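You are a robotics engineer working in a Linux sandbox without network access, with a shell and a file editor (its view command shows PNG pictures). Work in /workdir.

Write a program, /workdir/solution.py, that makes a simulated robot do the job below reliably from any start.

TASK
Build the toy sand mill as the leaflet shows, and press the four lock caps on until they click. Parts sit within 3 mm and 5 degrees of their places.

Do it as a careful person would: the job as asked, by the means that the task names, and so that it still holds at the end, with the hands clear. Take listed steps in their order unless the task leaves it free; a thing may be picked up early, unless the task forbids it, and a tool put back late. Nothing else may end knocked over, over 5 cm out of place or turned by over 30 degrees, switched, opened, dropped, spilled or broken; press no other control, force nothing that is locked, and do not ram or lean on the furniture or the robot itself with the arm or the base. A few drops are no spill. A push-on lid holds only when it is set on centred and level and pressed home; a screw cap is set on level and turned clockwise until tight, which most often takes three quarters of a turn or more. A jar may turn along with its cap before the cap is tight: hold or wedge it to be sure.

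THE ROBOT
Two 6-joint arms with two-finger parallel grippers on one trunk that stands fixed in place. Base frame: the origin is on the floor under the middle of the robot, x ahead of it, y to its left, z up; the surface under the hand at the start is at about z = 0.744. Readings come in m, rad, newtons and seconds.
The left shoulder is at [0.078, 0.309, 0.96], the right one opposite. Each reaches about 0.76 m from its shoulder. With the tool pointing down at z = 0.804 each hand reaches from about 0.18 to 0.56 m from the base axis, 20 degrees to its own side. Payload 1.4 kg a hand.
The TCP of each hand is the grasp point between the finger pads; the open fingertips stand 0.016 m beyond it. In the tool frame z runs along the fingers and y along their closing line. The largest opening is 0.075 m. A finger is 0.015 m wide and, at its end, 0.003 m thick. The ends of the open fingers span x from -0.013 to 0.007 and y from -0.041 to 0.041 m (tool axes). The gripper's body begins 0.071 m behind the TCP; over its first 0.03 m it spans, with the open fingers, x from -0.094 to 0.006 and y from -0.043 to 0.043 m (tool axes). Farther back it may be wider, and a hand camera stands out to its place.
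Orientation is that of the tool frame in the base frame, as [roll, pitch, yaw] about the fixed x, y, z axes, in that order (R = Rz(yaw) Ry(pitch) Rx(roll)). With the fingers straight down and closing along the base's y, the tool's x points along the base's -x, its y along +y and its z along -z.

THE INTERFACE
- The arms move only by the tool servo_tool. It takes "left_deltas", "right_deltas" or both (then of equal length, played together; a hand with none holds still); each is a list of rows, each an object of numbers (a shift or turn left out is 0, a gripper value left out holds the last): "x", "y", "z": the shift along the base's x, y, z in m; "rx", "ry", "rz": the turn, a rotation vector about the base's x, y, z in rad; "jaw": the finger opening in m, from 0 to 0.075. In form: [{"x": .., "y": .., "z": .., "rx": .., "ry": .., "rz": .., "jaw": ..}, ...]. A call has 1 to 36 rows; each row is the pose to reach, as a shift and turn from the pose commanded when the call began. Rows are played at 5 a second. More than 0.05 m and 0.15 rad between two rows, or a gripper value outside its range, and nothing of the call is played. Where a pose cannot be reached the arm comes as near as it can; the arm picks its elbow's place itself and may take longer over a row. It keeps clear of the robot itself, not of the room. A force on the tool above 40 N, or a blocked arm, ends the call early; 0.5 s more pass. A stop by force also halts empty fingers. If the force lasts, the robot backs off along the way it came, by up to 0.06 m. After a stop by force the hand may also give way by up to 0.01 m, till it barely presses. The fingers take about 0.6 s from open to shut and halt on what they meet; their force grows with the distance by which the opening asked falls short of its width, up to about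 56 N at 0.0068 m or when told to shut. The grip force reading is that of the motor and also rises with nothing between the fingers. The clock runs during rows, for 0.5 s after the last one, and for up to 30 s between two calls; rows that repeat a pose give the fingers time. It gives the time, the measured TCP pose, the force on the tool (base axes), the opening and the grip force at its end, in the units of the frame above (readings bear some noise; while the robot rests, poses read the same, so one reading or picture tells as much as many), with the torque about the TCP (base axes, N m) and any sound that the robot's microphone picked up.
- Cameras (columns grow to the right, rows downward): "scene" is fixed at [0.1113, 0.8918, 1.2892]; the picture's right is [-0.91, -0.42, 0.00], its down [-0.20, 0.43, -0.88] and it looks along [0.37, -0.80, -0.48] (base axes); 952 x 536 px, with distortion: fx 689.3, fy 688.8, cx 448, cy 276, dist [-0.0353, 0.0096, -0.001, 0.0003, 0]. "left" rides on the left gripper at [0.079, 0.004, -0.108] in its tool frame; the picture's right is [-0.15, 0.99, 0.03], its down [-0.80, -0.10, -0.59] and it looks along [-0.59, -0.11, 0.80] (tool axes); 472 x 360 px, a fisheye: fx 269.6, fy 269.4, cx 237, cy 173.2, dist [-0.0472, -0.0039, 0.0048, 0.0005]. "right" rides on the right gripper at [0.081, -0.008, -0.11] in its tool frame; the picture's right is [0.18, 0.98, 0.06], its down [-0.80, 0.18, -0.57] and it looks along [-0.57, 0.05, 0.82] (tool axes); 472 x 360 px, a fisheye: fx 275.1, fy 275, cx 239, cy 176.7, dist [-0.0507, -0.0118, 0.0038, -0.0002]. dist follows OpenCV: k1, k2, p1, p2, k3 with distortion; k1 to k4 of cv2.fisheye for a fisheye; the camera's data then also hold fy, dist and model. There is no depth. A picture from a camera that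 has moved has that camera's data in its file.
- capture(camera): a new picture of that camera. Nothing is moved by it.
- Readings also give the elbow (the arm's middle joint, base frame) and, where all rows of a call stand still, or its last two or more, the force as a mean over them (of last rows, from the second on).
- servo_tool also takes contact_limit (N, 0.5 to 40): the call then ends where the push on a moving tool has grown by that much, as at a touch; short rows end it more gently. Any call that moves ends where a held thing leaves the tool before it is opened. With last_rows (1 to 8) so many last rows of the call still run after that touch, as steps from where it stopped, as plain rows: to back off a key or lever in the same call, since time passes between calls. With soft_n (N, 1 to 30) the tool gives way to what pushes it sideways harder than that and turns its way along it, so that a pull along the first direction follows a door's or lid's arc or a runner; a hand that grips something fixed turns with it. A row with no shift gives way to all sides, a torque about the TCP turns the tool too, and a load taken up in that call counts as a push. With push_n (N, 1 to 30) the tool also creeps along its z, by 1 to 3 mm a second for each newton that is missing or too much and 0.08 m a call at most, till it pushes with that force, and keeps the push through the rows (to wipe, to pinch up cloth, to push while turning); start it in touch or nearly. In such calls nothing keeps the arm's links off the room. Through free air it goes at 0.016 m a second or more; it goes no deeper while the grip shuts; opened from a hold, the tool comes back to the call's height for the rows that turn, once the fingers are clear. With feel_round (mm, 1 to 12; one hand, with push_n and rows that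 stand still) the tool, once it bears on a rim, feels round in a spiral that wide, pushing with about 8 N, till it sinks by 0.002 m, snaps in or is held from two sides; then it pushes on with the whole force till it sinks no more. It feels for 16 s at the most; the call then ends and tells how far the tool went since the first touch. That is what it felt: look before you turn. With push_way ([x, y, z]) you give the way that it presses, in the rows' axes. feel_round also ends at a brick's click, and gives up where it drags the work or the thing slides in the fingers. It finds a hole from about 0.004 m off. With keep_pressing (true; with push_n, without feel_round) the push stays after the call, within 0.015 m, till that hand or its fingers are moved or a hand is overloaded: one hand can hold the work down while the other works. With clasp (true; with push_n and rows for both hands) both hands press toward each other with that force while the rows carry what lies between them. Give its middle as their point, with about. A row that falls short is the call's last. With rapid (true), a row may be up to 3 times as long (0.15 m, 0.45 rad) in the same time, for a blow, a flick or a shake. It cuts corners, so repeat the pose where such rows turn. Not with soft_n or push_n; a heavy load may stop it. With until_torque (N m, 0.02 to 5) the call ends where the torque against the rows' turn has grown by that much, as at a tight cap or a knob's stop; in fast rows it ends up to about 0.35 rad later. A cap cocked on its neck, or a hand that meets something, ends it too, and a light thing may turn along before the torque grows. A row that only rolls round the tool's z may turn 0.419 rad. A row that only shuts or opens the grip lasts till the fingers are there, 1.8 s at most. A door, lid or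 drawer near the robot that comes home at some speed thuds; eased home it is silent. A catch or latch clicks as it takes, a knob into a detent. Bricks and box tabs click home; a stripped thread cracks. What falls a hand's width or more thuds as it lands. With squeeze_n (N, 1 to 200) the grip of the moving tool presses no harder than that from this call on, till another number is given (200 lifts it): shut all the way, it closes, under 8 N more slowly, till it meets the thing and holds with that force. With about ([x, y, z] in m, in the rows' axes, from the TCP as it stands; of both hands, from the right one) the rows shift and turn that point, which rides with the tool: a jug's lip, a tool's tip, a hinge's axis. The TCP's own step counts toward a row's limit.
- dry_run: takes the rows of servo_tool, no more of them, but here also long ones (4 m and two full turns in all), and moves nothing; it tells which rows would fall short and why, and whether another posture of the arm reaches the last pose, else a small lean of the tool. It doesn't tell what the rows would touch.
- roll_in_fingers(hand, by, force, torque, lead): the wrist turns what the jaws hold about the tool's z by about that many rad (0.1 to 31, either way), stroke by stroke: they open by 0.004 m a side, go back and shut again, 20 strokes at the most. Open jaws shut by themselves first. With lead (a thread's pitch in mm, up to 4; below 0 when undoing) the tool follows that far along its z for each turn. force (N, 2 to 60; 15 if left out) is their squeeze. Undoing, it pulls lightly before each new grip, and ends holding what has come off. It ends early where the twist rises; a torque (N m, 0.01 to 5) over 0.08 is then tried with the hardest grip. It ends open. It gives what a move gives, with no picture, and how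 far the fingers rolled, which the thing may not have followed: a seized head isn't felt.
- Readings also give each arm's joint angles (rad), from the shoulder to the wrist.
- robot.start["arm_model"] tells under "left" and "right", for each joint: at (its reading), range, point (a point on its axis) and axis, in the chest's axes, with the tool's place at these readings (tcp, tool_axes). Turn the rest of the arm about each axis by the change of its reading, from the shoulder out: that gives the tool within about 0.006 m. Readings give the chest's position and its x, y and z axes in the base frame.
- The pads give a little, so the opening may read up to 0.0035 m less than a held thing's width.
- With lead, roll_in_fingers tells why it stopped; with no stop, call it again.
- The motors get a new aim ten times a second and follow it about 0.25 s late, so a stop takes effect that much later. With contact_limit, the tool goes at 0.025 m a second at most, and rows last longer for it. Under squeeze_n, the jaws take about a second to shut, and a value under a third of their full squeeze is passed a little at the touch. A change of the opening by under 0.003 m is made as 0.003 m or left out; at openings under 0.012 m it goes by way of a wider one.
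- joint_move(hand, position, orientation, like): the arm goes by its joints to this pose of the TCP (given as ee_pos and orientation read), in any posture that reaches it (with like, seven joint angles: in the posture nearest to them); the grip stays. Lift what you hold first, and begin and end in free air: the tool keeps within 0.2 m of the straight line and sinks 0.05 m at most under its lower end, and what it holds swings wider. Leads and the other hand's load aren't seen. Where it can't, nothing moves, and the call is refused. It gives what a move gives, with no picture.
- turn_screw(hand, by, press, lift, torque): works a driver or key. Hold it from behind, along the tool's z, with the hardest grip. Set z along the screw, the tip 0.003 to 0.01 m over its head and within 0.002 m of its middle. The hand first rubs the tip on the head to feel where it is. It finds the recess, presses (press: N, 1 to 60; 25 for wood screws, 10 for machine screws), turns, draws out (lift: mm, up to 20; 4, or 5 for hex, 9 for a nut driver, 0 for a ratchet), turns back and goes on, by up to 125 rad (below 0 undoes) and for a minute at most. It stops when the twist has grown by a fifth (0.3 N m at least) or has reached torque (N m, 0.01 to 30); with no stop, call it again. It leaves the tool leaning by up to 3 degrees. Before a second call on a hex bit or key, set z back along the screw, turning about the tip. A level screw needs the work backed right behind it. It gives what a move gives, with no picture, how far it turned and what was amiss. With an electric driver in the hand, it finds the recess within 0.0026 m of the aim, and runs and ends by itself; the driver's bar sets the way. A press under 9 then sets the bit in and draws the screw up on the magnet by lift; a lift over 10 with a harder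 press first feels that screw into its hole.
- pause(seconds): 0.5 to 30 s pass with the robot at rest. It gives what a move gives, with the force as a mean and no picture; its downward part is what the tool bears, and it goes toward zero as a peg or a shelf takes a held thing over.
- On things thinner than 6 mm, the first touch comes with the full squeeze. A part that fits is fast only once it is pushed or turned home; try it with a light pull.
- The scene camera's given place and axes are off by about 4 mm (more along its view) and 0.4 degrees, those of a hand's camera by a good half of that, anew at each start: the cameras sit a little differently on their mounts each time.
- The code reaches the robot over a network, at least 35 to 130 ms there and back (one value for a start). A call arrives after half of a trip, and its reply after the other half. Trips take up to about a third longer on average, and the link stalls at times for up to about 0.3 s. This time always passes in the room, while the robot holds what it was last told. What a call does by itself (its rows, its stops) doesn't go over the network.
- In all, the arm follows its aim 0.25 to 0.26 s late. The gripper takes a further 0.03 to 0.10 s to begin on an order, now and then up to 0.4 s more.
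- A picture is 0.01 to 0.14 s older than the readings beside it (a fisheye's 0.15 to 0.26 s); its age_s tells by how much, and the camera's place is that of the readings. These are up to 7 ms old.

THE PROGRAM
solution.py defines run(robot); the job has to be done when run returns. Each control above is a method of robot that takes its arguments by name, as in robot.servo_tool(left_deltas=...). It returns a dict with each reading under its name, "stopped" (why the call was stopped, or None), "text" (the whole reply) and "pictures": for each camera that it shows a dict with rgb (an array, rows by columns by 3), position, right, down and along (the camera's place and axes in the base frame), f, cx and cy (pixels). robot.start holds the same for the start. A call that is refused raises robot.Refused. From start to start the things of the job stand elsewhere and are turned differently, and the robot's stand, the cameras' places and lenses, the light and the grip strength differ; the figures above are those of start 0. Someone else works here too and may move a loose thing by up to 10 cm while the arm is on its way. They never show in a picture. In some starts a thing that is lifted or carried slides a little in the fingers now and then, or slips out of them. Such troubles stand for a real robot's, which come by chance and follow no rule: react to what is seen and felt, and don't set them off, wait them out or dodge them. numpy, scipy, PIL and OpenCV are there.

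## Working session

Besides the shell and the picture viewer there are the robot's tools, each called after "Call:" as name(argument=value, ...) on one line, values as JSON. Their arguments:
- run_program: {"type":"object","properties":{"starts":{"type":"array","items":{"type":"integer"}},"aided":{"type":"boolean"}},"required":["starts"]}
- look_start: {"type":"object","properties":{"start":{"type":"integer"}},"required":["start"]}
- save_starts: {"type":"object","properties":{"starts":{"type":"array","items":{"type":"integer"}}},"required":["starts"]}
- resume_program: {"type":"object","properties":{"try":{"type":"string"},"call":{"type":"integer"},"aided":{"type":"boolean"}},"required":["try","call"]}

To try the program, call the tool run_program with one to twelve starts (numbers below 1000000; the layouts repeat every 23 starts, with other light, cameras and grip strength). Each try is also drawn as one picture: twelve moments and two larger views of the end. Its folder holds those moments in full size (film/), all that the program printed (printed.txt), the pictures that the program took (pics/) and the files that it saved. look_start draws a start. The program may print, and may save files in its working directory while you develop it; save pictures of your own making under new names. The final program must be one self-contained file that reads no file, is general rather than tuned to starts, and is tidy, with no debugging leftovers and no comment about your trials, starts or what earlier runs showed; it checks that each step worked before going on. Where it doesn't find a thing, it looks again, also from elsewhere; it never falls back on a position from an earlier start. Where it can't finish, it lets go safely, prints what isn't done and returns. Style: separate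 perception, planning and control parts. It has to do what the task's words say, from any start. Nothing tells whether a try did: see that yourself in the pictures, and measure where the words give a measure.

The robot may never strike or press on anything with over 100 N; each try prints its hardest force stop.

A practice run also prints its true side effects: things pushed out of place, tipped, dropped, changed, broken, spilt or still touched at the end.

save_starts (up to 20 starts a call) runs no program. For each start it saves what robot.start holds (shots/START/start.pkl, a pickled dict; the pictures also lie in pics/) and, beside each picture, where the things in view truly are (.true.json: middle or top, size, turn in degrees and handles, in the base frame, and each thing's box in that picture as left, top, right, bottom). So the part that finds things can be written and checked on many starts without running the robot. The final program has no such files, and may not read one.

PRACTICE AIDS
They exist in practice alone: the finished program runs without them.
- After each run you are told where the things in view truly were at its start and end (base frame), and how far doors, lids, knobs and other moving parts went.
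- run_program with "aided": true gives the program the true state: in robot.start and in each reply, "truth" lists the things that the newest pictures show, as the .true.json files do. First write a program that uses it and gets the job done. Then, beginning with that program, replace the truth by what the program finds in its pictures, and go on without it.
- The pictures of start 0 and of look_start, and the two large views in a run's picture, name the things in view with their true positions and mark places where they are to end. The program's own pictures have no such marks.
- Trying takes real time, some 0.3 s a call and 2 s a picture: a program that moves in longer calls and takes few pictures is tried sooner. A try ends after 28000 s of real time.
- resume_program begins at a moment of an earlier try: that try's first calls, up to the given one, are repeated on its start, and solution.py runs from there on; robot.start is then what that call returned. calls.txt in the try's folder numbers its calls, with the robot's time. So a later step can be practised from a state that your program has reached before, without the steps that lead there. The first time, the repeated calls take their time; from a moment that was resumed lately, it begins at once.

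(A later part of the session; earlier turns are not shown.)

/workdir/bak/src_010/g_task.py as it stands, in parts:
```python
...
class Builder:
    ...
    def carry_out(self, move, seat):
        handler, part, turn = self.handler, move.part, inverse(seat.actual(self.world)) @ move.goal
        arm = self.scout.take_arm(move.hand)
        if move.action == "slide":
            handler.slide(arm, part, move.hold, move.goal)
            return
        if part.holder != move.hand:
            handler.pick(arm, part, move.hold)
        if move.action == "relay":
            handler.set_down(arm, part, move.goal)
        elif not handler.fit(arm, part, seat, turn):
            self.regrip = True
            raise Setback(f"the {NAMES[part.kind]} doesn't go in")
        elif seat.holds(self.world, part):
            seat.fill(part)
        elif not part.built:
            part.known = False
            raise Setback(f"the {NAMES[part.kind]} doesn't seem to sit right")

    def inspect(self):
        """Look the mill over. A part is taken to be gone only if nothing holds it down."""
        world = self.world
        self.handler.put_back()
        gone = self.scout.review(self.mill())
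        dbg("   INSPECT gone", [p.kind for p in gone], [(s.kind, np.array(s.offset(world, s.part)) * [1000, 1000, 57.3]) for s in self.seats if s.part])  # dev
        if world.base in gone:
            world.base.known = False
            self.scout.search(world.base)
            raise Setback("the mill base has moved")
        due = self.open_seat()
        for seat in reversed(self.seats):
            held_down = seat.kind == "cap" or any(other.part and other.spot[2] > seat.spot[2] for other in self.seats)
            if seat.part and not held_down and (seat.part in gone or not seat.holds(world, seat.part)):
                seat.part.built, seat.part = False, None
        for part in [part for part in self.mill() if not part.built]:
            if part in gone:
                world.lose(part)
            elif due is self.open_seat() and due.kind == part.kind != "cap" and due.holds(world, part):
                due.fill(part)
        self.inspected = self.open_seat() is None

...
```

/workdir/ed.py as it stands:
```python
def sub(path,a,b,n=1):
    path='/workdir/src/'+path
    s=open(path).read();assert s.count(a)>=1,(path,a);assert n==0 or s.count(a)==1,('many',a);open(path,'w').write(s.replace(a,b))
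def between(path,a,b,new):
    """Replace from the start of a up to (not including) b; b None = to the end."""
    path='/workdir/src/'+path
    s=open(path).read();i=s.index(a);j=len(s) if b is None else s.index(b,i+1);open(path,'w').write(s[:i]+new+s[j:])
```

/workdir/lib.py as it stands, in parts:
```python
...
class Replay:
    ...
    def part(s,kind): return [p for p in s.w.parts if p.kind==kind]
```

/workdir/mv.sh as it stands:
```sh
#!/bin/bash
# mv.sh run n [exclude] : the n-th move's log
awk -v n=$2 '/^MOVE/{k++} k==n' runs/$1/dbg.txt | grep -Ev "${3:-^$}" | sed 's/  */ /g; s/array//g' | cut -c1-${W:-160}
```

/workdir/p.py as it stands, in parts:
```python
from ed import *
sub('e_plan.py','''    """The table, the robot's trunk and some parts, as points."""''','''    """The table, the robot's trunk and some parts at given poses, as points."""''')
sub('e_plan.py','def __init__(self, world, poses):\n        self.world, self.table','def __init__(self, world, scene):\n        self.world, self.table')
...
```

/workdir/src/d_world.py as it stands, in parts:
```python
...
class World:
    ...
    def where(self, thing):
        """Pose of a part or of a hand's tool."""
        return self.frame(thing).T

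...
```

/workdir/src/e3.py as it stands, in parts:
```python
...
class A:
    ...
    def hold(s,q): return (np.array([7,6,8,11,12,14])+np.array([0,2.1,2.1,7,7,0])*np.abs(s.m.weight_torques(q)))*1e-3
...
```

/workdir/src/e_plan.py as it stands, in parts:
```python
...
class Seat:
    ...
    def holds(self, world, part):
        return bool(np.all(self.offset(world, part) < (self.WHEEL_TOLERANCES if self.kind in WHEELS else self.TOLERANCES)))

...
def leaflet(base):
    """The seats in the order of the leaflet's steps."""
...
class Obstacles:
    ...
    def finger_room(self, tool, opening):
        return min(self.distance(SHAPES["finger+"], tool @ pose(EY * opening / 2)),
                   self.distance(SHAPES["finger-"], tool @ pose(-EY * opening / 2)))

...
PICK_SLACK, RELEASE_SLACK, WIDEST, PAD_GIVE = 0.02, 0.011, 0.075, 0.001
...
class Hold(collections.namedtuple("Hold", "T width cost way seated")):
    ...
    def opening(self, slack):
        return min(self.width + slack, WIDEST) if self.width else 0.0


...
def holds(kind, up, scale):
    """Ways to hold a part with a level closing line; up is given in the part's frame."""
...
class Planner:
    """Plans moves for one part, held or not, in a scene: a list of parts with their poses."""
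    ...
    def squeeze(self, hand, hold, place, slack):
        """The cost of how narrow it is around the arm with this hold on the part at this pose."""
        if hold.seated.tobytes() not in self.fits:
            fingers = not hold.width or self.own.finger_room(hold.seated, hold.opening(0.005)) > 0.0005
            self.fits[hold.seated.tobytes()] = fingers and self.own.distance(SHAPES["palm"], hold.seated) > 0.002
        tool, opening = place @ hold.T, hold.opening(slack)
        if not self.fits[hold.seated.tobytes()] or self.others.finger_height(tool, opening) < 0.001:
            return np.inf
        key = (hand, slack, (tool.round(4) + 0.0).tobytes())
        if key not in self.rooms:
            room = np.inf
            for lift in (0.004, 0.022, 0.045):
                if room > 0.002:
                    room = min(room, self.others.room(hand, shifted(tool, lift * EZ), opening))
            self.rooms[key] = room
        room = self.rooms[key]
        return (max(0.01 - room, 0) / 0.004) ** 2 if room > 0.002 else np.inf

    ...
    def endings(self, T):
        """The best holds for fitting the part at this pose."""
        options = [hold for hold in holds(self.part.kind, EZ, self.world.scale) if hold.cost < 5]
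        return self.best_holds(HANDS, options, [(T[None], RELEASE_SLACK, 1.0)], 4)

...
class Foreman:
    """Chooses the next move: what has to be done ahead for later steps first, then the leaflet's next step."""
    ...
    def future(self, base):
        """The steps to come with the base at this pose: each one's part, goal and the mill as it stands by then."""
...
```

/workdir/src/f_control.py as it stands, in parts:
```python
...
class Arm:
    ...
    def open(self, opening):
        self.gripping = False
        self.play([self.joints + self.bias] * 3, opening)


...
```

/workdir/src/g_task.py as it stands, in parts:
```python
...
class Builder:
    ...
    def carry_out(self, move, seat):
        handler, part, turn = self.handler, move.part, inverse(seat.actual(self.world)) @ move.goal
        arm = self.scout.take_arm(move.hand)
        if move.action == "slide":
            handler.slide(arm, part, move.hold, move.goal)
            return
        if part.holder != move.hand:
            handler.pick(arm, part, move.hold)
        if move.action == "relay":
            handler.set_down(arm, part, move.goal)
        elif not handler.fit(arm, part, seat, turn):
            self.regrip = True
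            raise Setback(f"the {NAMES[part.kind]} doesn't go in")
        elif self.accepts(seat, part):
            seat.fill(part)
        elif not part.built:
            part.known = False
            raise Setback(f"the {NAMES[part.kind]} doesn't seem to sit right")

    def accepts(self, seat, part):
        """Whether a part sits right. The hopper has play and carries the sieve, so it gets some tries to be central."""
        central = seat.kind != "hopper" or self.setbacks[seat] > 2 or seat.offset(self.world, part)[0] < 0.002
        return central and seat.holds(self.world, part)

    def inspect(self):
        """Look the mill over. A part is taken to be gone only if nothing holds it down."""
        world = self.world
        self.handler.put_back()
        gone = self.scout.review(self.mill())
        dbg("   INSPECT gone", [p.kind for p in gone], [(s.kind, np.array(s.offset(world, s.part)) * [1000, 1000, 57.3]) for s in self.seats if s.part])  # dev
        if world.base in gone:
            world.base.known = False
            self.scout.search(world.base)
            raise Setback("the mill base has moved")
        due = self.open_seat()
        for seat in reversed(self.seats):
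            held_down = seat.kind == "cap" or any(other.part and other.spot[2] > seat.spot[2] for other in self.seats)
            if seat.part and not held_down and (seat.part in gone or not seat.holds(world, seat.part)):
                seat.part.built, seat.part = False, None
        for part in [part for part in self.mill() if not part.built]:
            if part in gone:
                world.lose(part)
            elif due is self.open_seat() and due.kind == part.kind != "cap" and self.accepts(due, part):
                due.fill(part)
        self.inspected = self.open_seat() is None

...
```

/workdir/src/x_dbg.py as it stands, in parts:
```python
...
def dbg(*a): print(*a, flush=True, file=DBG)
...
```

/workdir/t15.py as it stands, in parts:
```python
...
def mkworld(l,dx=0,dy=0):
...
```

View /workdir/v/a.jpg

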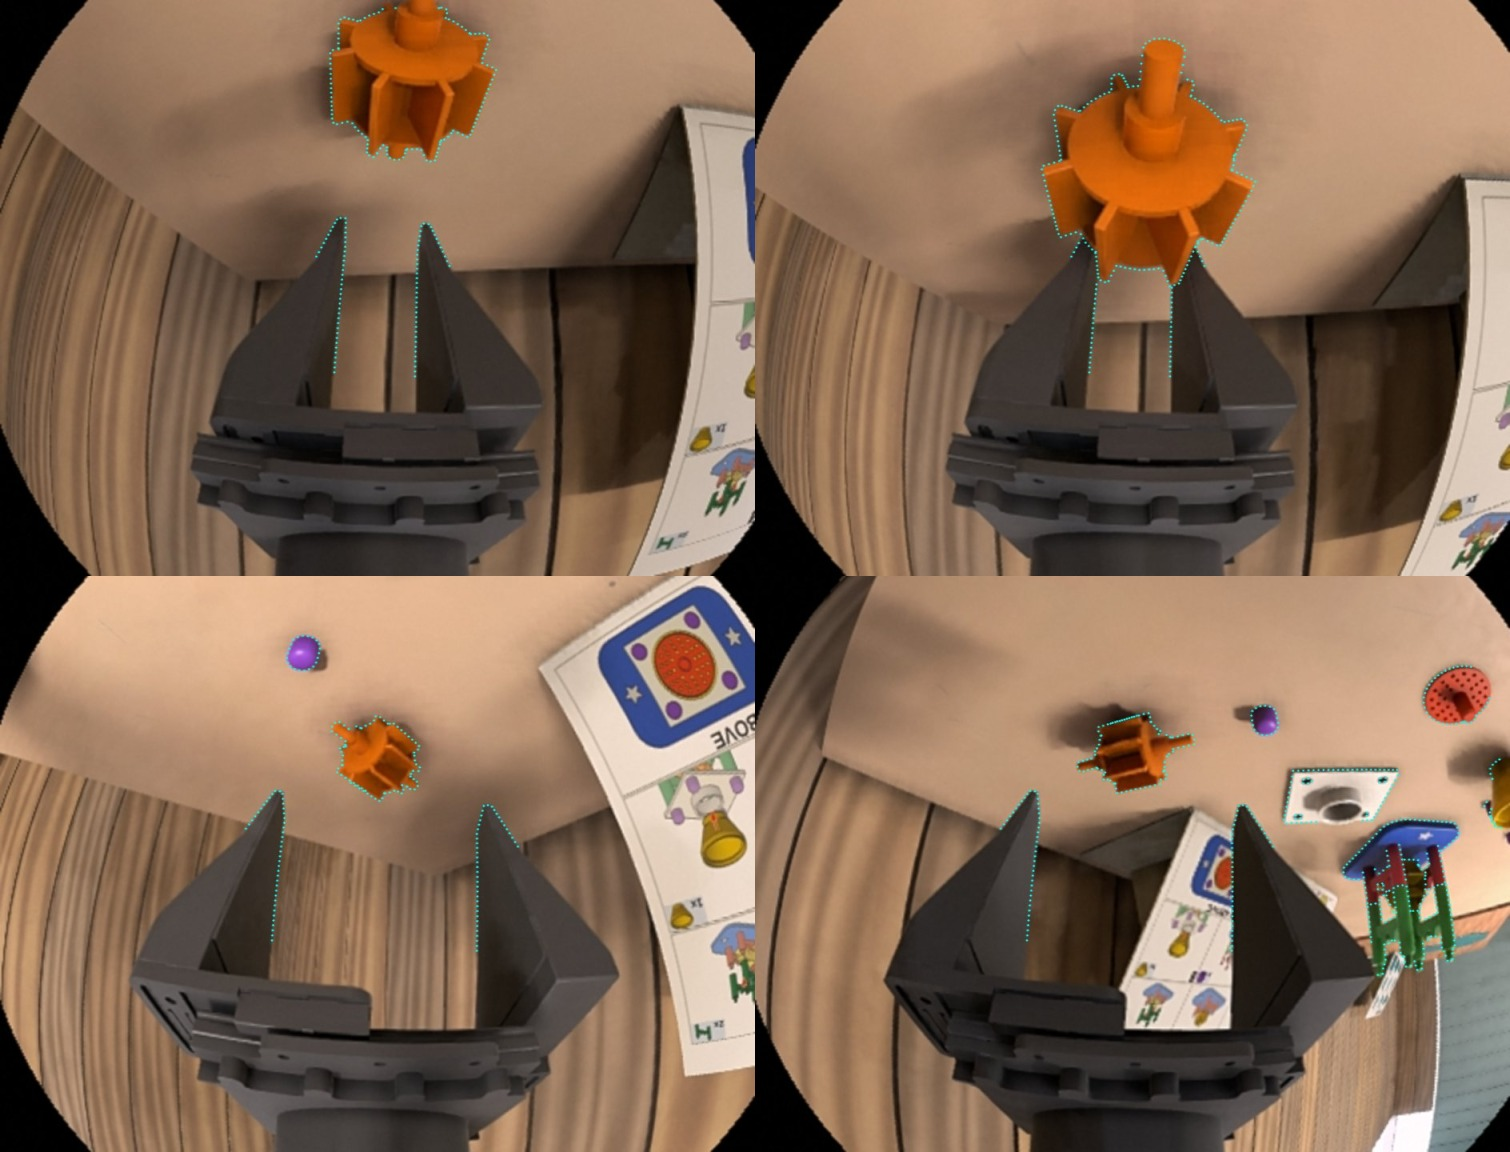

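```bash
cd /workdir; cat t15.py; for n in 13 14 15 16; do ./mv.sh 015_start62 $n settle; done
```

```text
from lib import *
def mkworld(l,dx=0,dy=0):
    st=pickle.load(open(f'shots/0/start.pkl','rb'));w=World(st)
    w.advance({h:Posture(w.arms[h].kin.joints(st),np.zeros(6),0.075,False) for h in HANDS})
    parts,z,s=truth_parts(LAY[l]);w.x[w.size_index]=s-1;w.x[w.table.index[2]]=z-0.742
    for k,T in parts: w.lay([p for p in w.parts if p.kind==k and not p.known][0],shifted(T,[dx,dy,0]))
    P=np.array([w.where(p)[:2,3] for p in w.parts]);lo,hi=P.min(0)-0.05,P.max(0)+0.03
    g=np.array(list(itertools.product(np.arange(lo[0],hi[0],0.03),np.arange(lo[1],hi[1],0.03))))
    if os.environ.get('BOX'): return w,np.c_[g,np.minimum(g-lo,hi-g).min(1)-0.015]
    E=ConvexHull(np.vstack([apply(T,p.shape.corners)[:,:2] for p,T in w.scene()])).equations
    return w,np.c_[g,-(g@E[:,:2].T+E[:,2]).max(1)+0.04,-(g@E[:,:2].T+E[:,2]).max(1)]
def desc(m,T):
    tl=lambda t:round(np.degrees(np.arctan2(-t[2,0],-t[2,2])));a,b=tl(T@m.hold.T),tl(m.goal@m.hold.seated)
    return '%s:%s%d%s%s%s(%.0f)'%(m.part.kind[:2],m.hand[0].upper(),a,'/%d'%b if abs(a-b)>5 else '','p%d'%m.hold.cost if m.hold.cost else '',{'fit':'','relay':'>','slide':'~'}[m.action],m.cost)
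def simulate(w,spots,upto=None):
    seats=leaflet(w.base);F=Foreman(w,seats,spots);out=[]
    for seat in seats:
        for k in range(14):
            m=F.next_move(seat,False)
            if m is None: out.append(seat.kind+':NONE');break
            out.append(desc(m,w.where(m.part)))
            if m.action=='fit': break
            g=m.goal
            if m.action=='relay' and g[2,2]>0.45 and m.part.kind in ROUND: g=pose(g[:3,3])
            w.lay(m.part,g)
        p=m.part if m and m.action=='fit' else [p for p in F.loose() if p.kind==seat.kind][0]
        w.attach(p,w.base,seat.nominal(w));p.built=True;seat.part=p
    return out
if __name__=='__main__':
  for l in map(int,sys.argv[2:]) if sys.argv[2:] else range(23):
    w,spots=mkworld(l,float(sys.argv[1]));t=time.time();out=simulate(w,spots)
    print(l,'%.0fs'%(time.time()-t),' '.join(out),flush=True)
MOVE deck right tilt 55 width 46 relay cost 8.6 [ 738.6 -200.9 734.5] -> [470. 130. 734.2] call 300 wall 557 cpu 52
 pic 112 right deck 181/0.95
 pic 113 right deck 90/0.96
 seen [-1.6 -0.6 -0.3 -3.4 2. 0.4]
 gap 44.4 of 46.1
 pic 114 right deck 89/0.98
 pic 115 scene deck 32/0.79
 in hand [ 1. 0.4 -1.2 -1.7 7.7 1. ] gap 44.4
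 pic 116 right deck 190/0.98
MOVE deck right tilt 38 width 46 fit cost 1.3 [469.8 133.7 734.3] -> [569.7 -23.8 879.8] call 314 wall 580 cpu 54
 regain deck
 pic 117 right deck 142/1.00
SETBACK the top deck has moved
MOVE deck left tilt 38 width 46 fit cost 1.8 [521.2 167.6 733.4] -> [569.5 -24.1 879.8] call 316 wall 584 cpu 55
 regain deck
 pic 118 left deck 155/0.99
SETBACK the top deck has moved
MOVE deck left tilt 45 width 46 fit cost 2.0 [541.3 179.1 733.6] -> [569.5 -24. 879.8] call 321 wall 595 cpu 56
 pic 119 left deck 155/0.97
 pic 120 left deck 151/0.94
 seen [ 0.9 0.5 1. 0.6 -5.6 5.1]
 gap 44.4 of 46.1
 pic 121 left deck 156/0.97
 pic 122 scene deck 70/1.00
 in hand [-0.3 0.1 -1.2 -7. 4.2 6.3] gap 44.4
 pic 123 left deck 153/0.98 base 0/0.00 tall 88/1.00 tall 59/0.97
 pic 124 scene deck 25/0.90 base 67/0.96 tall 106/0.97 tall 62/1.00
 pic 125 left deck 163/0.97 base 0/0.00 tall 142/0.97 tall 14/0.81
 pic 126 scene deck 36/0.81 base 67/0.96 tall 100/0.97 tall 48/0.98
 seen [ 0.1 0.1 1.4 5. -2.7 -5.8]
 in [ -0.9 -0.4 -4.4 -4.1 -11.5 -1.6] [-1.7 1. 1.1]
 push 4 [ 0.1 -1.5 -1. -7.3 -13.4 0.2] [-1.6 -1.1 1.2]
 pic 127 left deck 144/0.99 base 0/0.00 tall 102/0.97 tall 19/1.00
 pic 128 scene deck 51/0.99 base 67/0.96 tall 95/0.94 tall 39/0.97
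 RESULT [ 0.2 0.8 -0.4 0.7 2.2 3133.3] [0.5 0.2 0.2]
 TRUTH [ 0. 0. 159.9] z [149.6 170.1] yaw -1.0 tilt 0 base [0.563, -0.028, 0.743] -131.0
```

```bash
cd /workdir; for n in 21 22 23; do W=260 ./mv.sh 015_start62 $n settle; done; for n in 13 14; do W=260 ./mv.sh 015_start86 $n settle; done
```

```text
MOVE hopper right tilt 38 width 2 fit cost 1.1 [ 633.9 -292.3 735.2] -> [568.8 -24.3 888. ] call 475 wall 905 cpu 73
 pic 181 right hopper 113/0.88
 pic 182 right hopper 115/0.97
 seen [ 0.7 1.9 -1.7 -0.1 -5.6 -5.3]
 gap 1.5 of 1.9
 pic 183 right hopper 116/0.90
 pic 184 scene hopper 0/0.00
 in hand [ -0.4 -1.2 0.3 13.2 5.2 -20.2] gap 1.5
 pic 185 right hopper 112/0.88 base 0/0.00 deck 57/0.91
 pic 186 scene hopper 40/0.97 base 67/0.96 deck 48/0.99
 pic 187 right hopper 114/0.85 base 0/0.00 deck 69/0.91
 pic 188 scene hopper 39/0.97 base 67/0.96 deck 48/0.97
 seen [ 0.9 -0.4 -1.2 14.2 15.8 -65.1]
 pic 189 right hopper 115/0.83 base 0/0.00 deck 66/0.91
 pic 190 scene hopper 39/1.00 base 67/0.96 deck 48/0.97
 seen [ 0.1 -0.1 -1.4 19.3 22.4 -73.7]
 in [ 0.5 0.2 0.2 16.7 -21.1 -0.5] [-2.2 -1.3 -0.7]
 pic 191 right hopper 86/0.86 base 2/1.00 deck 118/0.91
 pic 192 scene hopper 26/0.92 base 67/0.96 deck 48/0.98
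 seen [ -0.3 0.8 0.1 19. -17.4 -4.6]
 pic 193 right hopper 101/0.84 base 0/0.00 deck 42/0.98
 pic 194 scene hopper 34/0.88 base 67/0.96 deck 48/0.98
 RESULT [ 1.9 0.2 -0.6 5.4 -2.1 -40.9] [2.4 0.7 0.3]
 TRUTH [ 0.8 0.7 182.7] z [156. 209.4] yaw -19.0 tilt 0 base [0.563, -0.028, 0.743] -131.0
SETBACK the sand hopper doesn't seem to sit right
 pic 195 left base 44/1.00 tall 90/0.99 tall 6/0.98 short 51/0.98 short 10/0.90 hopper 60/0.97 big 15/0.79 small 14/0.51 deck 66/0.97 cap 19/1.00 cap 23/1.00 cap 21/1.00 cap 0/0.00
 pic 196 scene base 67/0.96 tall 82/0.98 tall 35/0.95 short 59/0.95 short 18/1.00 hopper 34/0.88 big 28/0.80 small 9/0.67 deck 48/1.00 cap 9/1.00 cap 11/1.00 cap 11/1.00 cap 0/0.00
 pic 197 right base 43/0.98 tall 42/0.92 tall 84/0.93 short 32/1.00 short 49/0.94 hopper 51/0.71 big 42/0.78 small 25/0.34 deck 66/0.94 cap 20/1.00 cap 0/0.00 cap 22/1.00 cap 26/1.00
 pic 198 scene base 67/0.96 tall 82/0.98 tall 35/0.95 short 59/0.94 short 18/1.00 hopper 34/0.88 big 28/0.77 small 9/0.56 deck 48/0.97 cap 9/1.00 cap 11/1.00 cap 11/1.00 cap 0/0.00
 INSPECT gone [] [('short', ([0.2, 0.2, 0.3])), ('short', ([0.2, 0.2, 0.4])), ('big', ([1.6, 0.2, 0.3])), ('tall', ([0.2, 0.2, 0.2])), ('tall', ([0.1, 0.8, 0.3])), ('small', ([0.6, 0.1, 0.5])), ('deck', ([0.8, 0.2, 0.3])), ('cap', ([0.2, 0.2, 1.2])), ('cap', (
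MOVE hopper right tilt 39 width 2 fit cost 1.4 [570.5 -23.9 887.4] -> [568.4 -23.3 888. ] call 524 wall 985 cpu 76
 pic 199 right hopper 92/0.76
 pic 200 right hopper 82/0.89
 seen [-0.4 1.2 -4.6 -3.8 0.2 -0.5]
 gap 0.9 of 1.9
 pic 201 right hopper 104/0.87
 pic 202 scene hopper 44/1.00
 in hand [ -0.3 -0.7 -0. -2.2 7.8 -19.5] gap 0.9
 pic 203 right hopper 103/0.69 base 0/0.00 deck 72/0.93
 pic 204 scene hopper 42/0.88 base 67/0.96 deck 48/0.98
 pic 205 right hopper 100/0.70 base 0/0.00 deck 88/0.91
 pic 206 scene hopper 43/0.86 base 67/0.96 deck 48/0.95
 seen [ 0.7 -1. 1.3 -1.2 -4.9 -5.1]
 pic 207 right hopper 100/0.77 base 0/0.00 deck 88/0.89
 pic 208 scene hopper 43/0.84 base 67/0.96 deck 48/0.95
 seen [ 0.7 -0. 2.2 -2.7 -7. 10.6]
 in [ -0.7 0.2 -5.3 -8.8 -24.7 50. ] [-0.2 0.4 1. ]
 pic 209 right hopper 71/0.65 base 2/1.00 deck 98/0.87
 pic 210 scene hopper 30/0.97 base 67/0.96 deck 48/0.97
 seen [ 0.5 -0.1 -2. -0.5 -27.7 39. ]
 pic 211 right hopper 71/0.66 base 2/1.00 deck 98/0.87
 pic 212 scene hopper 32/1.00 base 67/0.96 deck 48/0.98
 seen [ -0.1 0. 0.5 -1.8 -29.6 53.9]
 pic 213 right hopper 91/0.85 base 0/0.00 deck 52/0.94
 pic 214 scene hopper 33/0.90 base 67/0.96 deck 48/0.98
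 RESULT [ 2.4 0.1 -0.4 10.2 -11.5 -33.9] [2.8 0.4 0.9]
 TRUTH [ 0.1 1.4 182.8] z [156.1 209.5] yaw -39.0 tilt 0 base [0.563, -0.028, 0.743] -131.0
SETBACK the sand hopper doesn't seem to sit right
 pic 215 left base 44/1.00 tall 89/0.99 tall 5/1.00 short 51/0.94 short 10/0.90 hopper 60/0.97 big 15/0.80 small 14/0.61 deck 66/1.00 cap 19/1.00 cap 23/1.00 cap 21/1.00 cap 0/0.00
 pic 216 scene base 67/0.96 tall 82/0.99 tall 35/0.95 short 59/0.97 short 18/1.00 hopper 33/0.85 big 28/0.72 small 9/0.56 deck 48/1.00 cap 9/1.00 cap 11/1.00 cap 11/1.00 cap 0/0.00
 pic 217 right base 44/0.95 tall 43/0.91 tall 84/0.90 short 33/1.00 short 51/0.97 hopper 51/0.78 big 44/0.62 small 27/0.30 deck 64/0.93 cap 20/1.00 cap 0/0.00 cap 22/1.00 cap 26/1.00
 pic 218 scene base 67/0.96 tall 82/0.98 tall 35/0.95 short 59/0.94 short 18/1.00 hopper 33/0.91 big 28/0.75 small 9/0.66 deck 48/0.97 cap 9/1.00 cap 11/1.00 cap 11/1.00 cap 0/0.00
 INSPECT gone [] [('short', ([0.2, 0.2, 0.3])), ('short', ([0.2, 0.2, 0.4])), ('big', ([1.6, 0.2, 0.3])), ('tall', ([0.2, 0.2, 0.1])), ('tall', ([0. , 0.8, 0.3])), ('small', ([0.6, 0.1, 0.5])), ('deck', ([0.9, 0.2, 0.6])), ('cap', ([0.4, 0.1, 1.4])), ('cap', (
MOVE hopper left tilt 45 width 2 fit cost 1.9 [571.2 -23.6 887.8] -> [568.7 -22.9 888.3] call 577 wall 1096 cpu 80
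 pic 219 left hopper 87/0.90
 pic 220 left hopper 77/0.81
 seen [ 0.1 -2.9 5.8 -8.3 -4.6 -5.1]
 gap 4.2 of 1.9
 pic 221 left hopper 112/0.92
 pic 222 scene hopper 47/0.87
 in hand [ 3. -0.8 -6.5 -1.3 79. -17.4] gap 0.9
 pic 223 left hopper 111/0.95 base 0/0.00 deck 38/0.84
 pic 224 scene hopper 45/0.83 base 67/0.96 deck 48/1.00
 pic 225 left hopper 111/0.90 base 0/0.00 deck 36/0.86
 pic 226 scene hopper 43/0.72 base 67/0.96 deck 48/1.00
 seen [ -0.4 -1.5 0.7 8.5 -9.8 -18.4]
 pic 227 left hopper 111/0.94 base 0/0.00 deck 37/0.86
 pic 228 scene hopper 42/0.79 base 67/0.96 deck 48/1.00
 seen [-0.1 -0.1 0.7 8.7 -9.2 0.8]
 in [ 1.3 -0.7 -0.9 -17.6 -26.1 24.5] [-2.3 1.1 0.1]
 pic 229 left hopper 81/0.88 base 0/0.00 deck 54/0.87
 pic 230 scene hopper 31/0.87 base 67/0.96 deck 48/0.93
 seen [ 0. -0.7 -1.1 -15.3 -21.2 21. ]
 pic 231 left hopper 81/0.89 base 0/0.00 deck 54/0.88
 pic 232 scene hopper 31/0.87 base 67/0.96 deck 48/0.93
 seen [ 0.1 -0.5 -1. -14.3 -22. 18.9]
 pic 233 left hopper 87/0.95 base 0/0.00 deck 28/0.89
 pic 234 scene hopper 34/0.94 base 67/0.96 deck 48/0.95
 RESULT [ -0.2 0.4 -0. 6.8 2. -10.1] [0.4 0.5 0.4]
 TRUTH [ 0.1 1.4 182.9] z [156.2 209.6] yaw -37.0 tilt 0 base [0.563, -0.028, 0.743] -131.0
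MOVE hopper right tilt 38 width 2 fit cost 1.0 [ 650.2 -234.7 750. ] -> [476.3 56.8 903.7] call 388 wall 793 cpu 53
 pic 160 right hopper 120/0.87
 pic 161 right hopper 121/0.95
 seen [-0.2 1.8 -0.3 5.8 -4.3 6.6]
 gap 1.0 of 2.0
 pic 162 right hopper 119/0.97
 pic 163 scene hopper 54/0.96
 in hand [ -1.7 0.5 -0.2 -13.6 6.5 -9.6] gap 1.0
 pic 164 right hopper 117/0.74 base 2/1.00 deck 81/0.99
 pic 165 scene hopper 42/0.88 base 68/0.99 deck 43/0.93
 pic 166 right hopper 116/0.78 base 3/1.00 deck 95/0.96
 pic 167 scene hopper 42/0.86 base 68/0.99 deck 43/0.93
 seen [ 0.3 0.8 0.3 7.5 -3. -6.9]
 in [ 0.6 1.6 -0.2 11.3 -10.7 -2.1] [1.9 1.6 0.5]
 pic 168 right hopper 88/0.78 base 7/0.91 deck 99/0.95
 pic 169 scene hopper 28/0.96 base 68/1.00 deck 43/0.87
 seen [ -0.4 0.1 -0.6 15.8 0.2 -30.2]
 pic 170 right hopper 94/0.84 base 0/0.00 deck 63/0.98
 pic 171 scene hopper 34/0.97 base 68/1.00 deck 45/0.86
 RESULT [ 1.1 -0.9 -0.5 -13.5 -22.2 18.3] [2.4 0.5 1.5]
 TRUTH [ -1.3 -0.7 184.1] z [156.5 210.7] yaw 19.0 tilt 0 base [0.475, 0.057, 0.761] -162.0
SETBACK the sand hopper doesn't seem to sit right
 pic 172 left base 55/0.99 tall 1/1.00 tall 101/0.98 short 1/1.00 short 63/0.89 hopper 61/0.89 big 19/0.63 small 13/0.77 deck 68/1.00 cap 24/1.00 cap 17/1.00 cap 23/1.00 cap 3/0.67
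 pic 173 scene base 68/1.00 tall 65/0.94 tall 17/1.00 short 50/0.87 short 9/1.00 hopper 34/0.97 big 12/0.50 small 8/0.88 deck 46/0.87 cap 2/0.50 cap 12/1.00 cap 9/1.00 cap 13/0.92
 pic 174 right base 94/0.87 tall 112/0.89 tall 7/0.85 short 83/0.80 short 1/0.00 hopper 49/0.92 big 15/0.68 small 17/0.76 deck 50/0.87 cap 7/0.86 cap 22/0.73 cap 19/1.00 cap 24/0.96
 pic 175 scene base 68/1.00 tall 65/0.92 tall 17/1.00 short 50/0.86 short 9/1.00 hopper 7/1.00 big 12/0.55 small 8/0.75 deck 29/0.79 cap 0/0.00 cap 6/1.00 cap 7/0.86 cap 9/1.00
 INSPECT gone [] [('short', ([0.2, 0. , 0.4])), ('short', ([0.2, 0.2, 0.2])), ('big', ([0.4, 0.2, 0.5])), ('tall', ([0.3, 0.2, 0.4])), ('tall', ([0.4, 0.5, 0.3])), ('small', ([1. , 0.1, 0.2])), ('deck', ([0.5, 0.1, 0.5])), ('cap', ([0.1, 0.4, 1.3])), ('cap', (
MOVE hopper left tilt 31 width 2 fit cost 0.3 [478.1 55.8 902.7] -> [476.3 56.7 903.2] call 427 wall 888 cpu 56
 pic 176 left hopper 95/0.93
 pic 177 left hopper 79/0.82
 seen [ 0.3 -1.6 1.7 3.3 -8.9 -3.3]
 gap 2.0 of 2.0
 pic 178 left hopper 99/0.93
 pic 179 scene hopper 42/0.86
 in hand [ 0.5 -0.4 -1.8 12.9 16.1 13.3] gap 2.0
 pic 180 left hopper 98/0.92 base 0/0.00 deck 77/1.00
 pic 181 scene hopper 42/0.93 base 68/1.00 deck 44/0.86
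 pic 182 left hopper 97/0.86 base 2/0.50 deck 91/0.98
 pic 183 scene hopper 42/0.88 base 68/1.00 deck 44/0.86
 seen [ 0.3 0.8 0.4 1. -3. -3.9]
 in [ 0.6 0.6 0.7 -2.5 -4.4 2.5] [ 1.9 -0.3 1.1]
 pic 184 left hopper 71/0.89 base 15/1.00 deck 106/0.99
 pic 185 scene hopper 30/0.93 base 68/1.00 deck 44/0.88
 seen [-0.3 -0.4 0.9 -4.5 -2.3 -8. ]
 pic 186 left hopper 91/0.98 base 0/0.00 deck 58/1.00
 pic 187 scene hopper 35/0.94 base 68/1.00 deck 44/0.89
 RESULT [ 0.2 1.1 -0.8 14.5 -9.8 -0.2] [0.9 0.4 1. ]
 TRUTH [ -0.3 -1. 184.2] z [156.6 210.8] yaw 19.0 tilt 0 base [0.475, 0.057, 0.761] -162.0
```

```bash
cd /workdir; cat > t54.py <<'E'
import glob,re,sys,numpy as np
for f in sorted(glob.glob('runs/01[1-9]*/dbg.txt')+glob.glob('runs/0[2-9]*/dbg.txt')):
    kind=None;out=[]
    for l in open(f):
        if l.startswith('MOVE'): kind=l.split()[1];hand=l.split()[2][0]
        if kind in('hopper','sieve','deck'):
            if 'RESULT' in l: g=re.findall(r'\[([^\]]*)\]',l);a=[float(x) for x in g[0].split()];est=float(g[1].split()[0]);nom=np.hypot(*a[:2])
            if 'TRUTH' in l: t=[float(x) for x in re.findall(r'\[([^\]]*)\]',l)[0].split()];out.append('%s%s %.1f/%.1f T(%4.1f %4.1f)'%(kind[0],hand.upper(),est,nom,*t[:2]))
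    print(f[5:-8],' | '.join(out))
E
python3 t54.py
```

```text
011_start12 dR 0.3/0.2 T(-0.0 -0.0) | hL 0.9/0.9 T(-0.0 -0.0) | sR 2.1/1.6 T(-0.0 -0.0)
011_start13 dL 0.7/0.4 T( 0.0  0.0)
011_start14 dL 0.4/1.0 T(-0.0  0.0) | hL 0.4/0.6 T( 0.3  0.9) | sL 0.7/1.1 T( 0.9 -0.3)
011_start15 dR 0.7/0.7 T( 0.0  0.0) | hR 1.6/1.3 T(-0.9 -0.4) | sR 2.3/1.9 T(-0.4  0.9)
011_start18 dL 1.1/1.6 T(-1.4 -0.2) | hL 0.3/0.4 T(-0.6 -0.8) | sR 0.6/0.6 T(-0.6 -0.8)
011_start20 dR 0.9/1.2 T( 0.0  0.0) | hR 1.9/2.0 T(-0.1  1.0) | sR 1.7/1.4 T(-0.1  1.0)
011_start21 dL 1.0/0.4 T( 0.7  0.7) | hR 2.1/2.2 T( 1.5  0.0) | sL 0.2/0.6 T( 1.5  0.0)
011_start22 
012_start12 dR 0.3/0.7 T(-0.9  0.2) | hL 0.8/0.7 T( 0.0  0.0) | sR 0.2/1.2 T( 0.0  0.0)
012_start13 dL 0.3/0.0 T( 0.0 -0.0) | hL 0.2/0.6 T(-0.9  1.1) | sL 0.0/0.7 T( 0.0 -0.0)
012_start16 dR 1.2/0.9 T( 0.8  0.7) | hR 2.5/2.5 T( 0.0  0.0) | sR 0.2/1.2 T( 0.1  1.5)
012_start18 dR 0.0/0.3 T(-0.0  0.0) | hL 0.6/1.0 T( 0.6  0.8) | sR 0.2/1.0 T(-0.8  0.6)
012_start22 dR 0.6/0.7 T(-1.1  0.9) | hR 1.6/1.7 T( 0.0 -0.0) | sR 0.1/0.5 T( 0.0 -0.0)
012_start40 dR 0.9/1.2 T( 1.0 -0.3)
013_start23 dR 1.1/1.1 T(-1.0 -0.1) | hL 1.0/1.7 T( 0.9  1.1) | sR 1.5/1.3 T( 1.2 -1.9)
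013_start24 dR 1.2/1.6 T( 1.0  0.1) | hR 1.6/0.5 T(-0.9 -1.1) | sR 0.2/0.8 T( 0.1 -1.0)
013_start25 dL 0.3/0.5 T( 1.3  0.5) | hL 0.2/0.9 T( 0.9 -0.4) | sL 0.2/1.0 T(-0.4 -0.9)
013_start31 dR 0.5/0.1 T( 1.0  0.0) | hL 0.9/0.8 T(-1.0  1.0) | sR 0.2/0.6 T(-0.0  1.0)
013_start34 
013_start39 dR 0.9/1.0 T(-0.8 -0.7) | hR 1.3/1.3 T( 0.7 -0.8) | sR 0.1/0.9 T( 0.8  0.7)
013_start40 dR 1.4/1.2 T( 0.6 -1.3) | hR 0.9/1.0 T( 1.0 -0.3) | sR 0.4/1.0 T( 0.0  0.0)
013_start63 dR 0.6/0.8 T(-1.0  0.3) | hR 1.4/0.8 T(-0.3 -1.0) | sR 0.4/0.6 T( 0.3  1.0)
014_start23 dR 0.3/0.5 T(-1.0 -0.1) | hL 0.6/0.9 T( 0.0  0.0) | sR 0.8/0.2 T(-1.1  0.9) | sL 0.9/0.2 T(-0.1  1.0)
014_start27 dL 0.1/0.7 T( 0.0 -0.0) | hL 0.2/0.4 T( 0.0  0.0) | sL 0.9/1.3 T( 1.0 -0.1)
014_start28 dL 0.6/0.6 T( 0.3  0.9) | hL 1.0/1.3 T(-0.4 -0.9) | sL 1.0/2.8 T( 1.8 -0.8)
014_start30 dL 0.6/0.7 T( 0.0  0.0) | hL 0.5/0.7 T(-1.0 -0.3) | sL 0.7/0.6 T( 0.0  0.0)
014_start34 
014_start38 dR 0.8/1.7 T(-0.4  0.9) | hR 0.2/0.4 T( 0.4 -0.9) | sR 0.9/0.5 T( 0.9  0.4)
014_start44 dL 0.9/0.4 T( 0.7  0.7) | hR 2.1/2.7 T( 0.7  0.7) | sL 0.8/1.9 T( 0.7  0.7)
014_start57 dR 0.3/0.6 T(-2.0  0.3)
015_start28 dL 0.3/0.1 T( 0.0  0.0) | hL 0.4/0.7 T( 0.0  0.0) | sL 0.9/1.6 T( 1.2  0.6)
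015_start34 dR 1.0/1.1 T(-2.0  0.3) | hR 1.1/1.8 T(-1.0  0.2) | sR 0.7/0.1 T(-0.8  1.2)
015_start51 dL 0.6/1.3 T( 1.0  1.0) | hL 1.2/1.7 T(-1.0  1.0) | sL 1.0/2.3 T(-1.0  1.9)
015_start54 dR 0.4/0.2 T( 0.0 -0.0) | hL 0.7/0.8 T(-1.0  0.9) | sR 0.9/1.0 T(-1.0  0.9)
015_start57 dR 0.1/0.4 T(-1.0  0.2) | hR 1.2/1.6 T( 0.0  0.0) | sR 0.9/0.2 T(-1.0  0.2)
015_start62 dL 0.5/0.8 T( 0.0  0.0) | hR 2.4/1.9 T( 0.8  0.7) | hR 2.8/2.4 T( 0.1  1.4) | hL 0.4/0.4 T( 0.1  1.4) | sR 0.8/0.5 T( 0.8  0.7)
015_start80 dR 0.5/0.7 T(-1.0  0.2) | hR 0.6/1.4 T( 0.0  0.0) | sR 0.8/1.5 T( 0.0  0.0)
015_start86 dR 1.4/1.9 T( 0.3  1.0) | hR 2.4/1.4 T(-1.3 -0.7) | hL 0.9/1.1 T(-0.3 -1.0) | sR 0.8/1.2 T(-1.0  0.3)
```

```bash
cd /workdir; python3 - <<'E'
from ed import *
between('g_task.py','    def accepts(self, seat, part):','    def inspect(self):','')
sub('g_task.py','elif self.accepts(seat, part):','elif seat.holds(self.world, part):')
sub('g_task.py','and self.accepts(due, part):','and due.holds(world, part):')
sub('e_plan.py','''            fingers = not hold.width or self.own.finger_room(hold.seated, hold.opening(0.005)) > 0.0005
''','''            fingers = not hold.width or all(self.own.finger_room(hold.seated, hold.opening(gap)) > 0.0005
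                                            for gap in (0.005, 0.012, PICK_SLACK))
''')
E
cat > t55.py <<'E'
from t15 import *
for l in range(23):
    w,spots=mkworld(l,0.005);seats=leaflet(w.base);F=Foreman(w,seats,spots)
    print(l,' '.join('%s %.1f'%(part.kind[:2],min([e[0] for e in Planner(w,part,mill).endings(goal)],default=99)) for part,goal,mill in F.future(w.where(w.base))),flush=True)
E
(timeout 500 python3 t55.py > o1 2>&1 &) ; timeout 550 python3 t15.py 0.005 > o2 2>&1; cat o1 o2
```

```text
0 sh 0.2 sh 0.2 bi 0.8 ta 0.2 ta 0.2 sm 1.3 de 0.0 ca 0.8 ca 0.7 ca 0.7 ca 0.8 ho 0.0 si 0.1
1 sh 0.1 sh 0.1 bi 1.0 ta 0.1 ta 0.1 sm 1.4 de 0.2 ca 0.9 ca 0.9 ca 1.0 ca 1.2 ho 0.3 si 0.5
2 sh 0.9 sh 0.2 bi 1.5 ta 2.3 ta 0.3 sm 2.9 de 0.3 ca 1.8 ca 1.3 ca 0.8 ca 1.1 ho 0.5 si 0.9
3 sh 0.1 sh 0.1 bi 0.8 ta 0.2 ta 0.1 sm 1.0 de 0.0 ca 0.8 ca 0.6 ca 0.7 ca 0.7 ho 0.1 si 0.2
4 sh 0.0 sh 0.0 bi 0.8 ta 0.1 ta 0.0 sm 1.1 de 0.1 ca 0.8 ca 0.8 ca 0.6 ca 1.2 ho 0.2 si 0.5
5 sh 0.2 sh 2.3 bi 1.7 ta 0.3 ta 2.3 sm 4.7 de 0.2 ca 0.8 ca 1.0 ca 1.7 ca 1.0 ho 0.3 si 0.5
6 sh 0.1 sh 0.0 bi 0.7 ta 0.1 ta 0.0 sm 1.0 de 0.0 ca 0.6 ca 0.6 ca 0.7 ca 0.7 ho 0.0 si 0.1
7 sh 0.0 sh 0.0 bi 0.6 ta 0.0 ta 0.0 sm 1.2 de 0.0 ca 0.9 ca 0.9 ca 0.7 ca 0.8 ho 0.0 si 0.2
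8 sh 0.0 sh 0.0 bi 0.7 ta 0.0 ta 0.0 sm 1.0 de 0.0 ca 0.6 ca 0.7 ca 0.7 ca 0.7 ho 0.0 si 0.1
9 sh 0.1 sh 0.3 bi 1.0 ta 0.1 ta 2.0 sm 1.4 de 0.2 ca 0.8 ca 1.6 ca 1.1 ca 0.9 ho 0.3 si 0.5
10 sh 0.1 sh 0.2 bi 0.9 ta 0.1 ta 1.1 sm 1.6 de 0.3 ca 1.2 ca 1.4 ca 0.9 ca 0.7 ho 0.4 si 0.8
11 sh 0.0 sh 0.1 bi 0.9 ta 0.1 ta 0.4 sm 1.2 de 0.2 ca 0.7 ca 1.5 ca 0.8 ca 0.7 ho 0.3 si 0.5
12 sh 0.0 sh 0.1 bi 0.7 ta 0.0 ta 0.1 sm 1.0 de 0.0 ca 0.6 ca 0.7 ca 0.6 ca 0.6 ho 0.0 si 0.1
13 sh 0.0 sh 0.0 bi 0.6 ta 0.0 ta 0.0 sm 1.1 de 0.0 ca 0.8 ca 0.8 ca 0.6 ca 0.8 ho 0.0 si 0.2
14 sh 0.6 sh 0.1 bi 0.9 ta 2.2 ta 0.2 sm 1.8 de 0.2 ca 1.5 ca 0.8 ca 0.7 ca 0.9 ho 0.3 si 0.4
15 sh 0.0 sh 0.0 bi 0.8 ta 0.1 ta 0.0 sm 1.2 de 0.1 ca 0.8 ca 0.8 ca 0.7 ca 1.3 ho 0.2 si 0.5
16 sh 2.7 sh 0.9 bi 2.7 ta 2.8 ta 2.3 sm 99.0 de 1.4 ca 2.1 ca 1.5 ca 1.6 ca 3.5 ho 1.4 si 1.7
17 sh 0.2 sh 0.1 bi 0.8 ta 0.5 ta 0.1 sm 1.3 de 0.1 ca 0.9 ca 0.9 ca 0.7 ca 1.3 ho 0.2 si 0.4
18 sh 0.3 sh 0.1 bi 1.0 ta 2.2 ta 0.1 sm 2.2 de 0.3 ca 1.8 ca 1.6 ca 1.0 ca 1.1 ho 0.3 si 0.8
19 sh 0.3 sh 0.2 bi 0.8 ta 0.7 ta 0.2 sm 1.6 de 0.0 ca 1.2 ca 0.9 ca 1.0 ca 1.0 ho 0.1 si 0.3
20 sh 0.1 sh 0.1 bi 0.8 ta 0.1 ta 0.1 sm 0.9 de 0.0 ca 0.6 ca 0.6 ca 0.7 ca 0.7 ho 0.0 si 0.1
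21 sh 0.0 sh 0.0 bi 0.8 ta 0.1 ta 0.1 sm 1.4 de 0.0 ca 0.7 ca 1.0 ca 0.9 ca 0.9 ho 0.0 si 0.2
22 sh 0.0 sh 0.0 bi 0.7 ta 0.0 ta 0.0 sm 1.0 de 0.0 ca 0.7 ca 0.7 ca 0.6 ca 0.6 ho 0.0 si 0.1
0 15s sh:L20(0) sh:L20p2(3) bi:R38(3) ta:L20(1) ta:L20(1) sm:L10(1) de:R38(1) ca:L20(1) ca:L30(1) ca:R38(2) ca:R38(2) ho:L20(0) si:R38(1)
1 16s sh:L30(1) sh:L30p2(3) bi:R50>(6) bi:R20(1) ta:L20p2(3) ta:L20(0) sm:L50p8>(8) sm:R20(1) de:R30(0) ca:R20(1) ca:R20(1) ca:R38(2) ca:R30(2) ho:R50(3) si:R30(1)
2 15s sh:L20p2(3) sh:L38p2>(4) sh:L30(0) bi:L30(2) ta:L30p2(3) ta:L20(1) sm:L30(3) de:R20>(3) de:L30(1) ca:L38(2) ca:L30(1) ca:L38(2) ca:R45>(4) ca:L30(1) ho:L30(1) si:L38(1)
3 10s sh:L20(0) sh:L20p2(3) bi:R30(2) ta:L20(0) ta:L20(0) sm:R20>(5) sm:L20(1) de:R30(1) ca:L30(1) ca:L20(1) ca:L30(1) ca:L38(2) ho:L20(0) si:L20(0)
4 13s sh:L20(0) sh:L10(1) bi:L10(1) ta:L20(0) ta:L20(0) sm:L20(1) de:L45(2) ca:L20(1) ca:L20(1) ca:L30(1) ca:R20>(4) ca:L30(1) ho:L30(0) si:L30(1)
5 15s sh:L20(0) sh:L45p2(6) bi:R20>(5) bi:L20(2) ta:L20p2(3) ta:L30p2(3) sm:R30>(8) sm:L30(5) de:L30(0) ca:L20(1) ca:L30(1) ca:R50(3) ca:R38(2) ho:L30(1) si:L38(1)
6 12s sh:L20(0) sh:L10(0) bi:L10(1) ta:L20(0) ta:L20(0) sm:L20(2) de:L30(1) ca:L30(1) ca:L20(1) ca:L20(1) ca:L30(1) ho:L20(0) si:R30(1)
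7 9s sh:L10(1) sh:L30(2) bi:L20(1) ta:L20(0) ta:L20(1) sm:L20(1) de:L20(0) ca:L20(1) ca:L20(1) ca:L10(1) ca:L38(2) ho:L30(0) si:L30(1)
8 11s sh:L10(1) sh:L30p2>(3) sh:L20(0) bi:R55p14>(10) bi:L10(1) ta:L20(0) ta:L20(0) sm:R45p8>(7) sm:L20(1) de:R30(0) ca:L30(1) ca:R30(1) ca:R20(1) ca:R30(1) ho:L20(0) si:R45(2)
9 15s sh:L20(0) sh:L30p2(3) bi:L30(2) ta:L20(0) ta:L20p2(3) sm:L30(3) de:R38(1) ca:L30(1) ca:L38(2) ca:R30(1) ca:R30(2) ho:L30(0) si:R45(3)
10 15s sh:L20(0) sh:L45p2>(4) sh:L20(0) bi:L20(1) ta:L20(1) ta:L20(3) sm:R20>(5) sm:L20(2) de:R30(1) ca:L30(1) ca:R30(1) ca:L20(1) ca:R30(3) ho:R38(1) si:L30(1)
11 14s ta:R38p2>(5) sh:R45p2>(4) sh:R30(0) sh:R72p12>(13) sh:R30(0) bi:R64>(8) bi:R20(1) ta:R20(0) ta:R20(0) sm:R30p8>(7) sm:R20(1) de:R30(0) ca:R30(1) ca:R38(2) ca:R20(1) ca:R20(1) ho:R30(1) si:R30(1)
12 10s sh:L20(0) sh:L20p2(6) bi:R30(2) ta:L20(0) ta:L20(0) sm:R20(1) de:R20(0) ca:R20(1) ca:R30(1) ca:L30(1) ca:L30(1) ho:L20(0) si:R30(1)
13 11s sh:L20(0) sh:L20p2(3) bi:L30(2) ta:L20(0) ta:L20p2(3) sm:L10(1) de:L20(0) ca:L20(1) ca:L10(1) ca:L30(1) ca:L20(3) ho:L20(0) si:L20(0)
14 13s sh:L30(1) sh:L38p2(4) bi:L20(1) ta:L30p2(3) ta:L38p2>(4) ta:L20(0) sm:L20(2) de:L45(2) ca:L30(2) ca:L20(1) ca:L20(1) ca:L30(1) ho:R38>(3) ho:L30(0) si:R20>(3) si:L30(0)
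15 21s sh:L38p2>(4) sh:L20(0) sh:L38p2(4) bi:L20(1) ta:L20(0) ta:L50p2>(4) ta:L20(0) sm:L38>(4) sm:L20(1) de:R30(0) ca:L20(1) ca:L20(1) ca:R45(3) ca:L45(4) ho:R50(3) si:R38(1)
16 38s ba:R30~(3) de:R0p14~(11) sh:L20>(3) sh:R30(1) sh:L20>(3) sh:R30(0) bi:R30(2) ta:L45p2(5) ta:L30p2(3) sm:L20>(6) sm:R30(3) de:R50>(6) de:R38(1) ca:R30(1) ca:R30(1) ca:R38(2) ca:R45(3) ho:R38(1) si:R38(2)
17 16s ca:R0p14~(15) sh:L30(1) sh:L38(1) bi:R30(2) ta:L20(1) ta:L30p2>(3) ta:L20(0) sm:L20(1) de:R50(4) ca:R30(1) ca:R30(1) ca:L38(2) ca:R50(4) ho:R38(1) si:R38(2)
18 15s sh:L30(1) sh:L30p2(3) bi:L20(1) ta:L20p2(3) ta:L50p2>(4) ta:L20(0) sm:R38>(6) sm:L20(2) de:R38(2) ca:L38(2) ca:R38(2) ca:R38(2) ca:R20>(3) ca:L30(1) ho:L30(0) si:R45(2)
19 16s sh:L20(1) sh:L30p2(3) bi:L10(1) ta:L20(1) ta:L20(3) sm:L55p8>(8) sm:L20(2) de:L20(0) ca:R38(2) ca:R30(2) ca:R45(3) ca:R0>(4) ca:L20(1) ho:R45(2) si:R45(2)
20 18s sh:L10(0) sh:L30p2(3) bi:R20(1) ta:L20(0) ta:L45p2>(4) ta:L20(0) sm:L20(1) de:R20(0) ca:R30(1) ca:R30(2) ca:R38(2) ca:R38(3) ho:R20(0) si:R20(0)
21 10s sh:L20(0) sh:L30(1) bi:L10(1) ta:L20(1) ta:L20(1) sm:R20(2) de:L38(1) ca:R20(1) ca:R20(1) ca:R30(1) ca:L38(2) ho:R30(0) si:L20(0)
22 16s sh:L20(0) sh:L10(0) bi:R20(1) ta:L20(0) ta:L30p2(3) sm:L20(1) de:R20(0) ca:L20(1) ca:L20(1) ca:R30(1) ca:R38(2) ho:R30(0) si:R30(1)
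```

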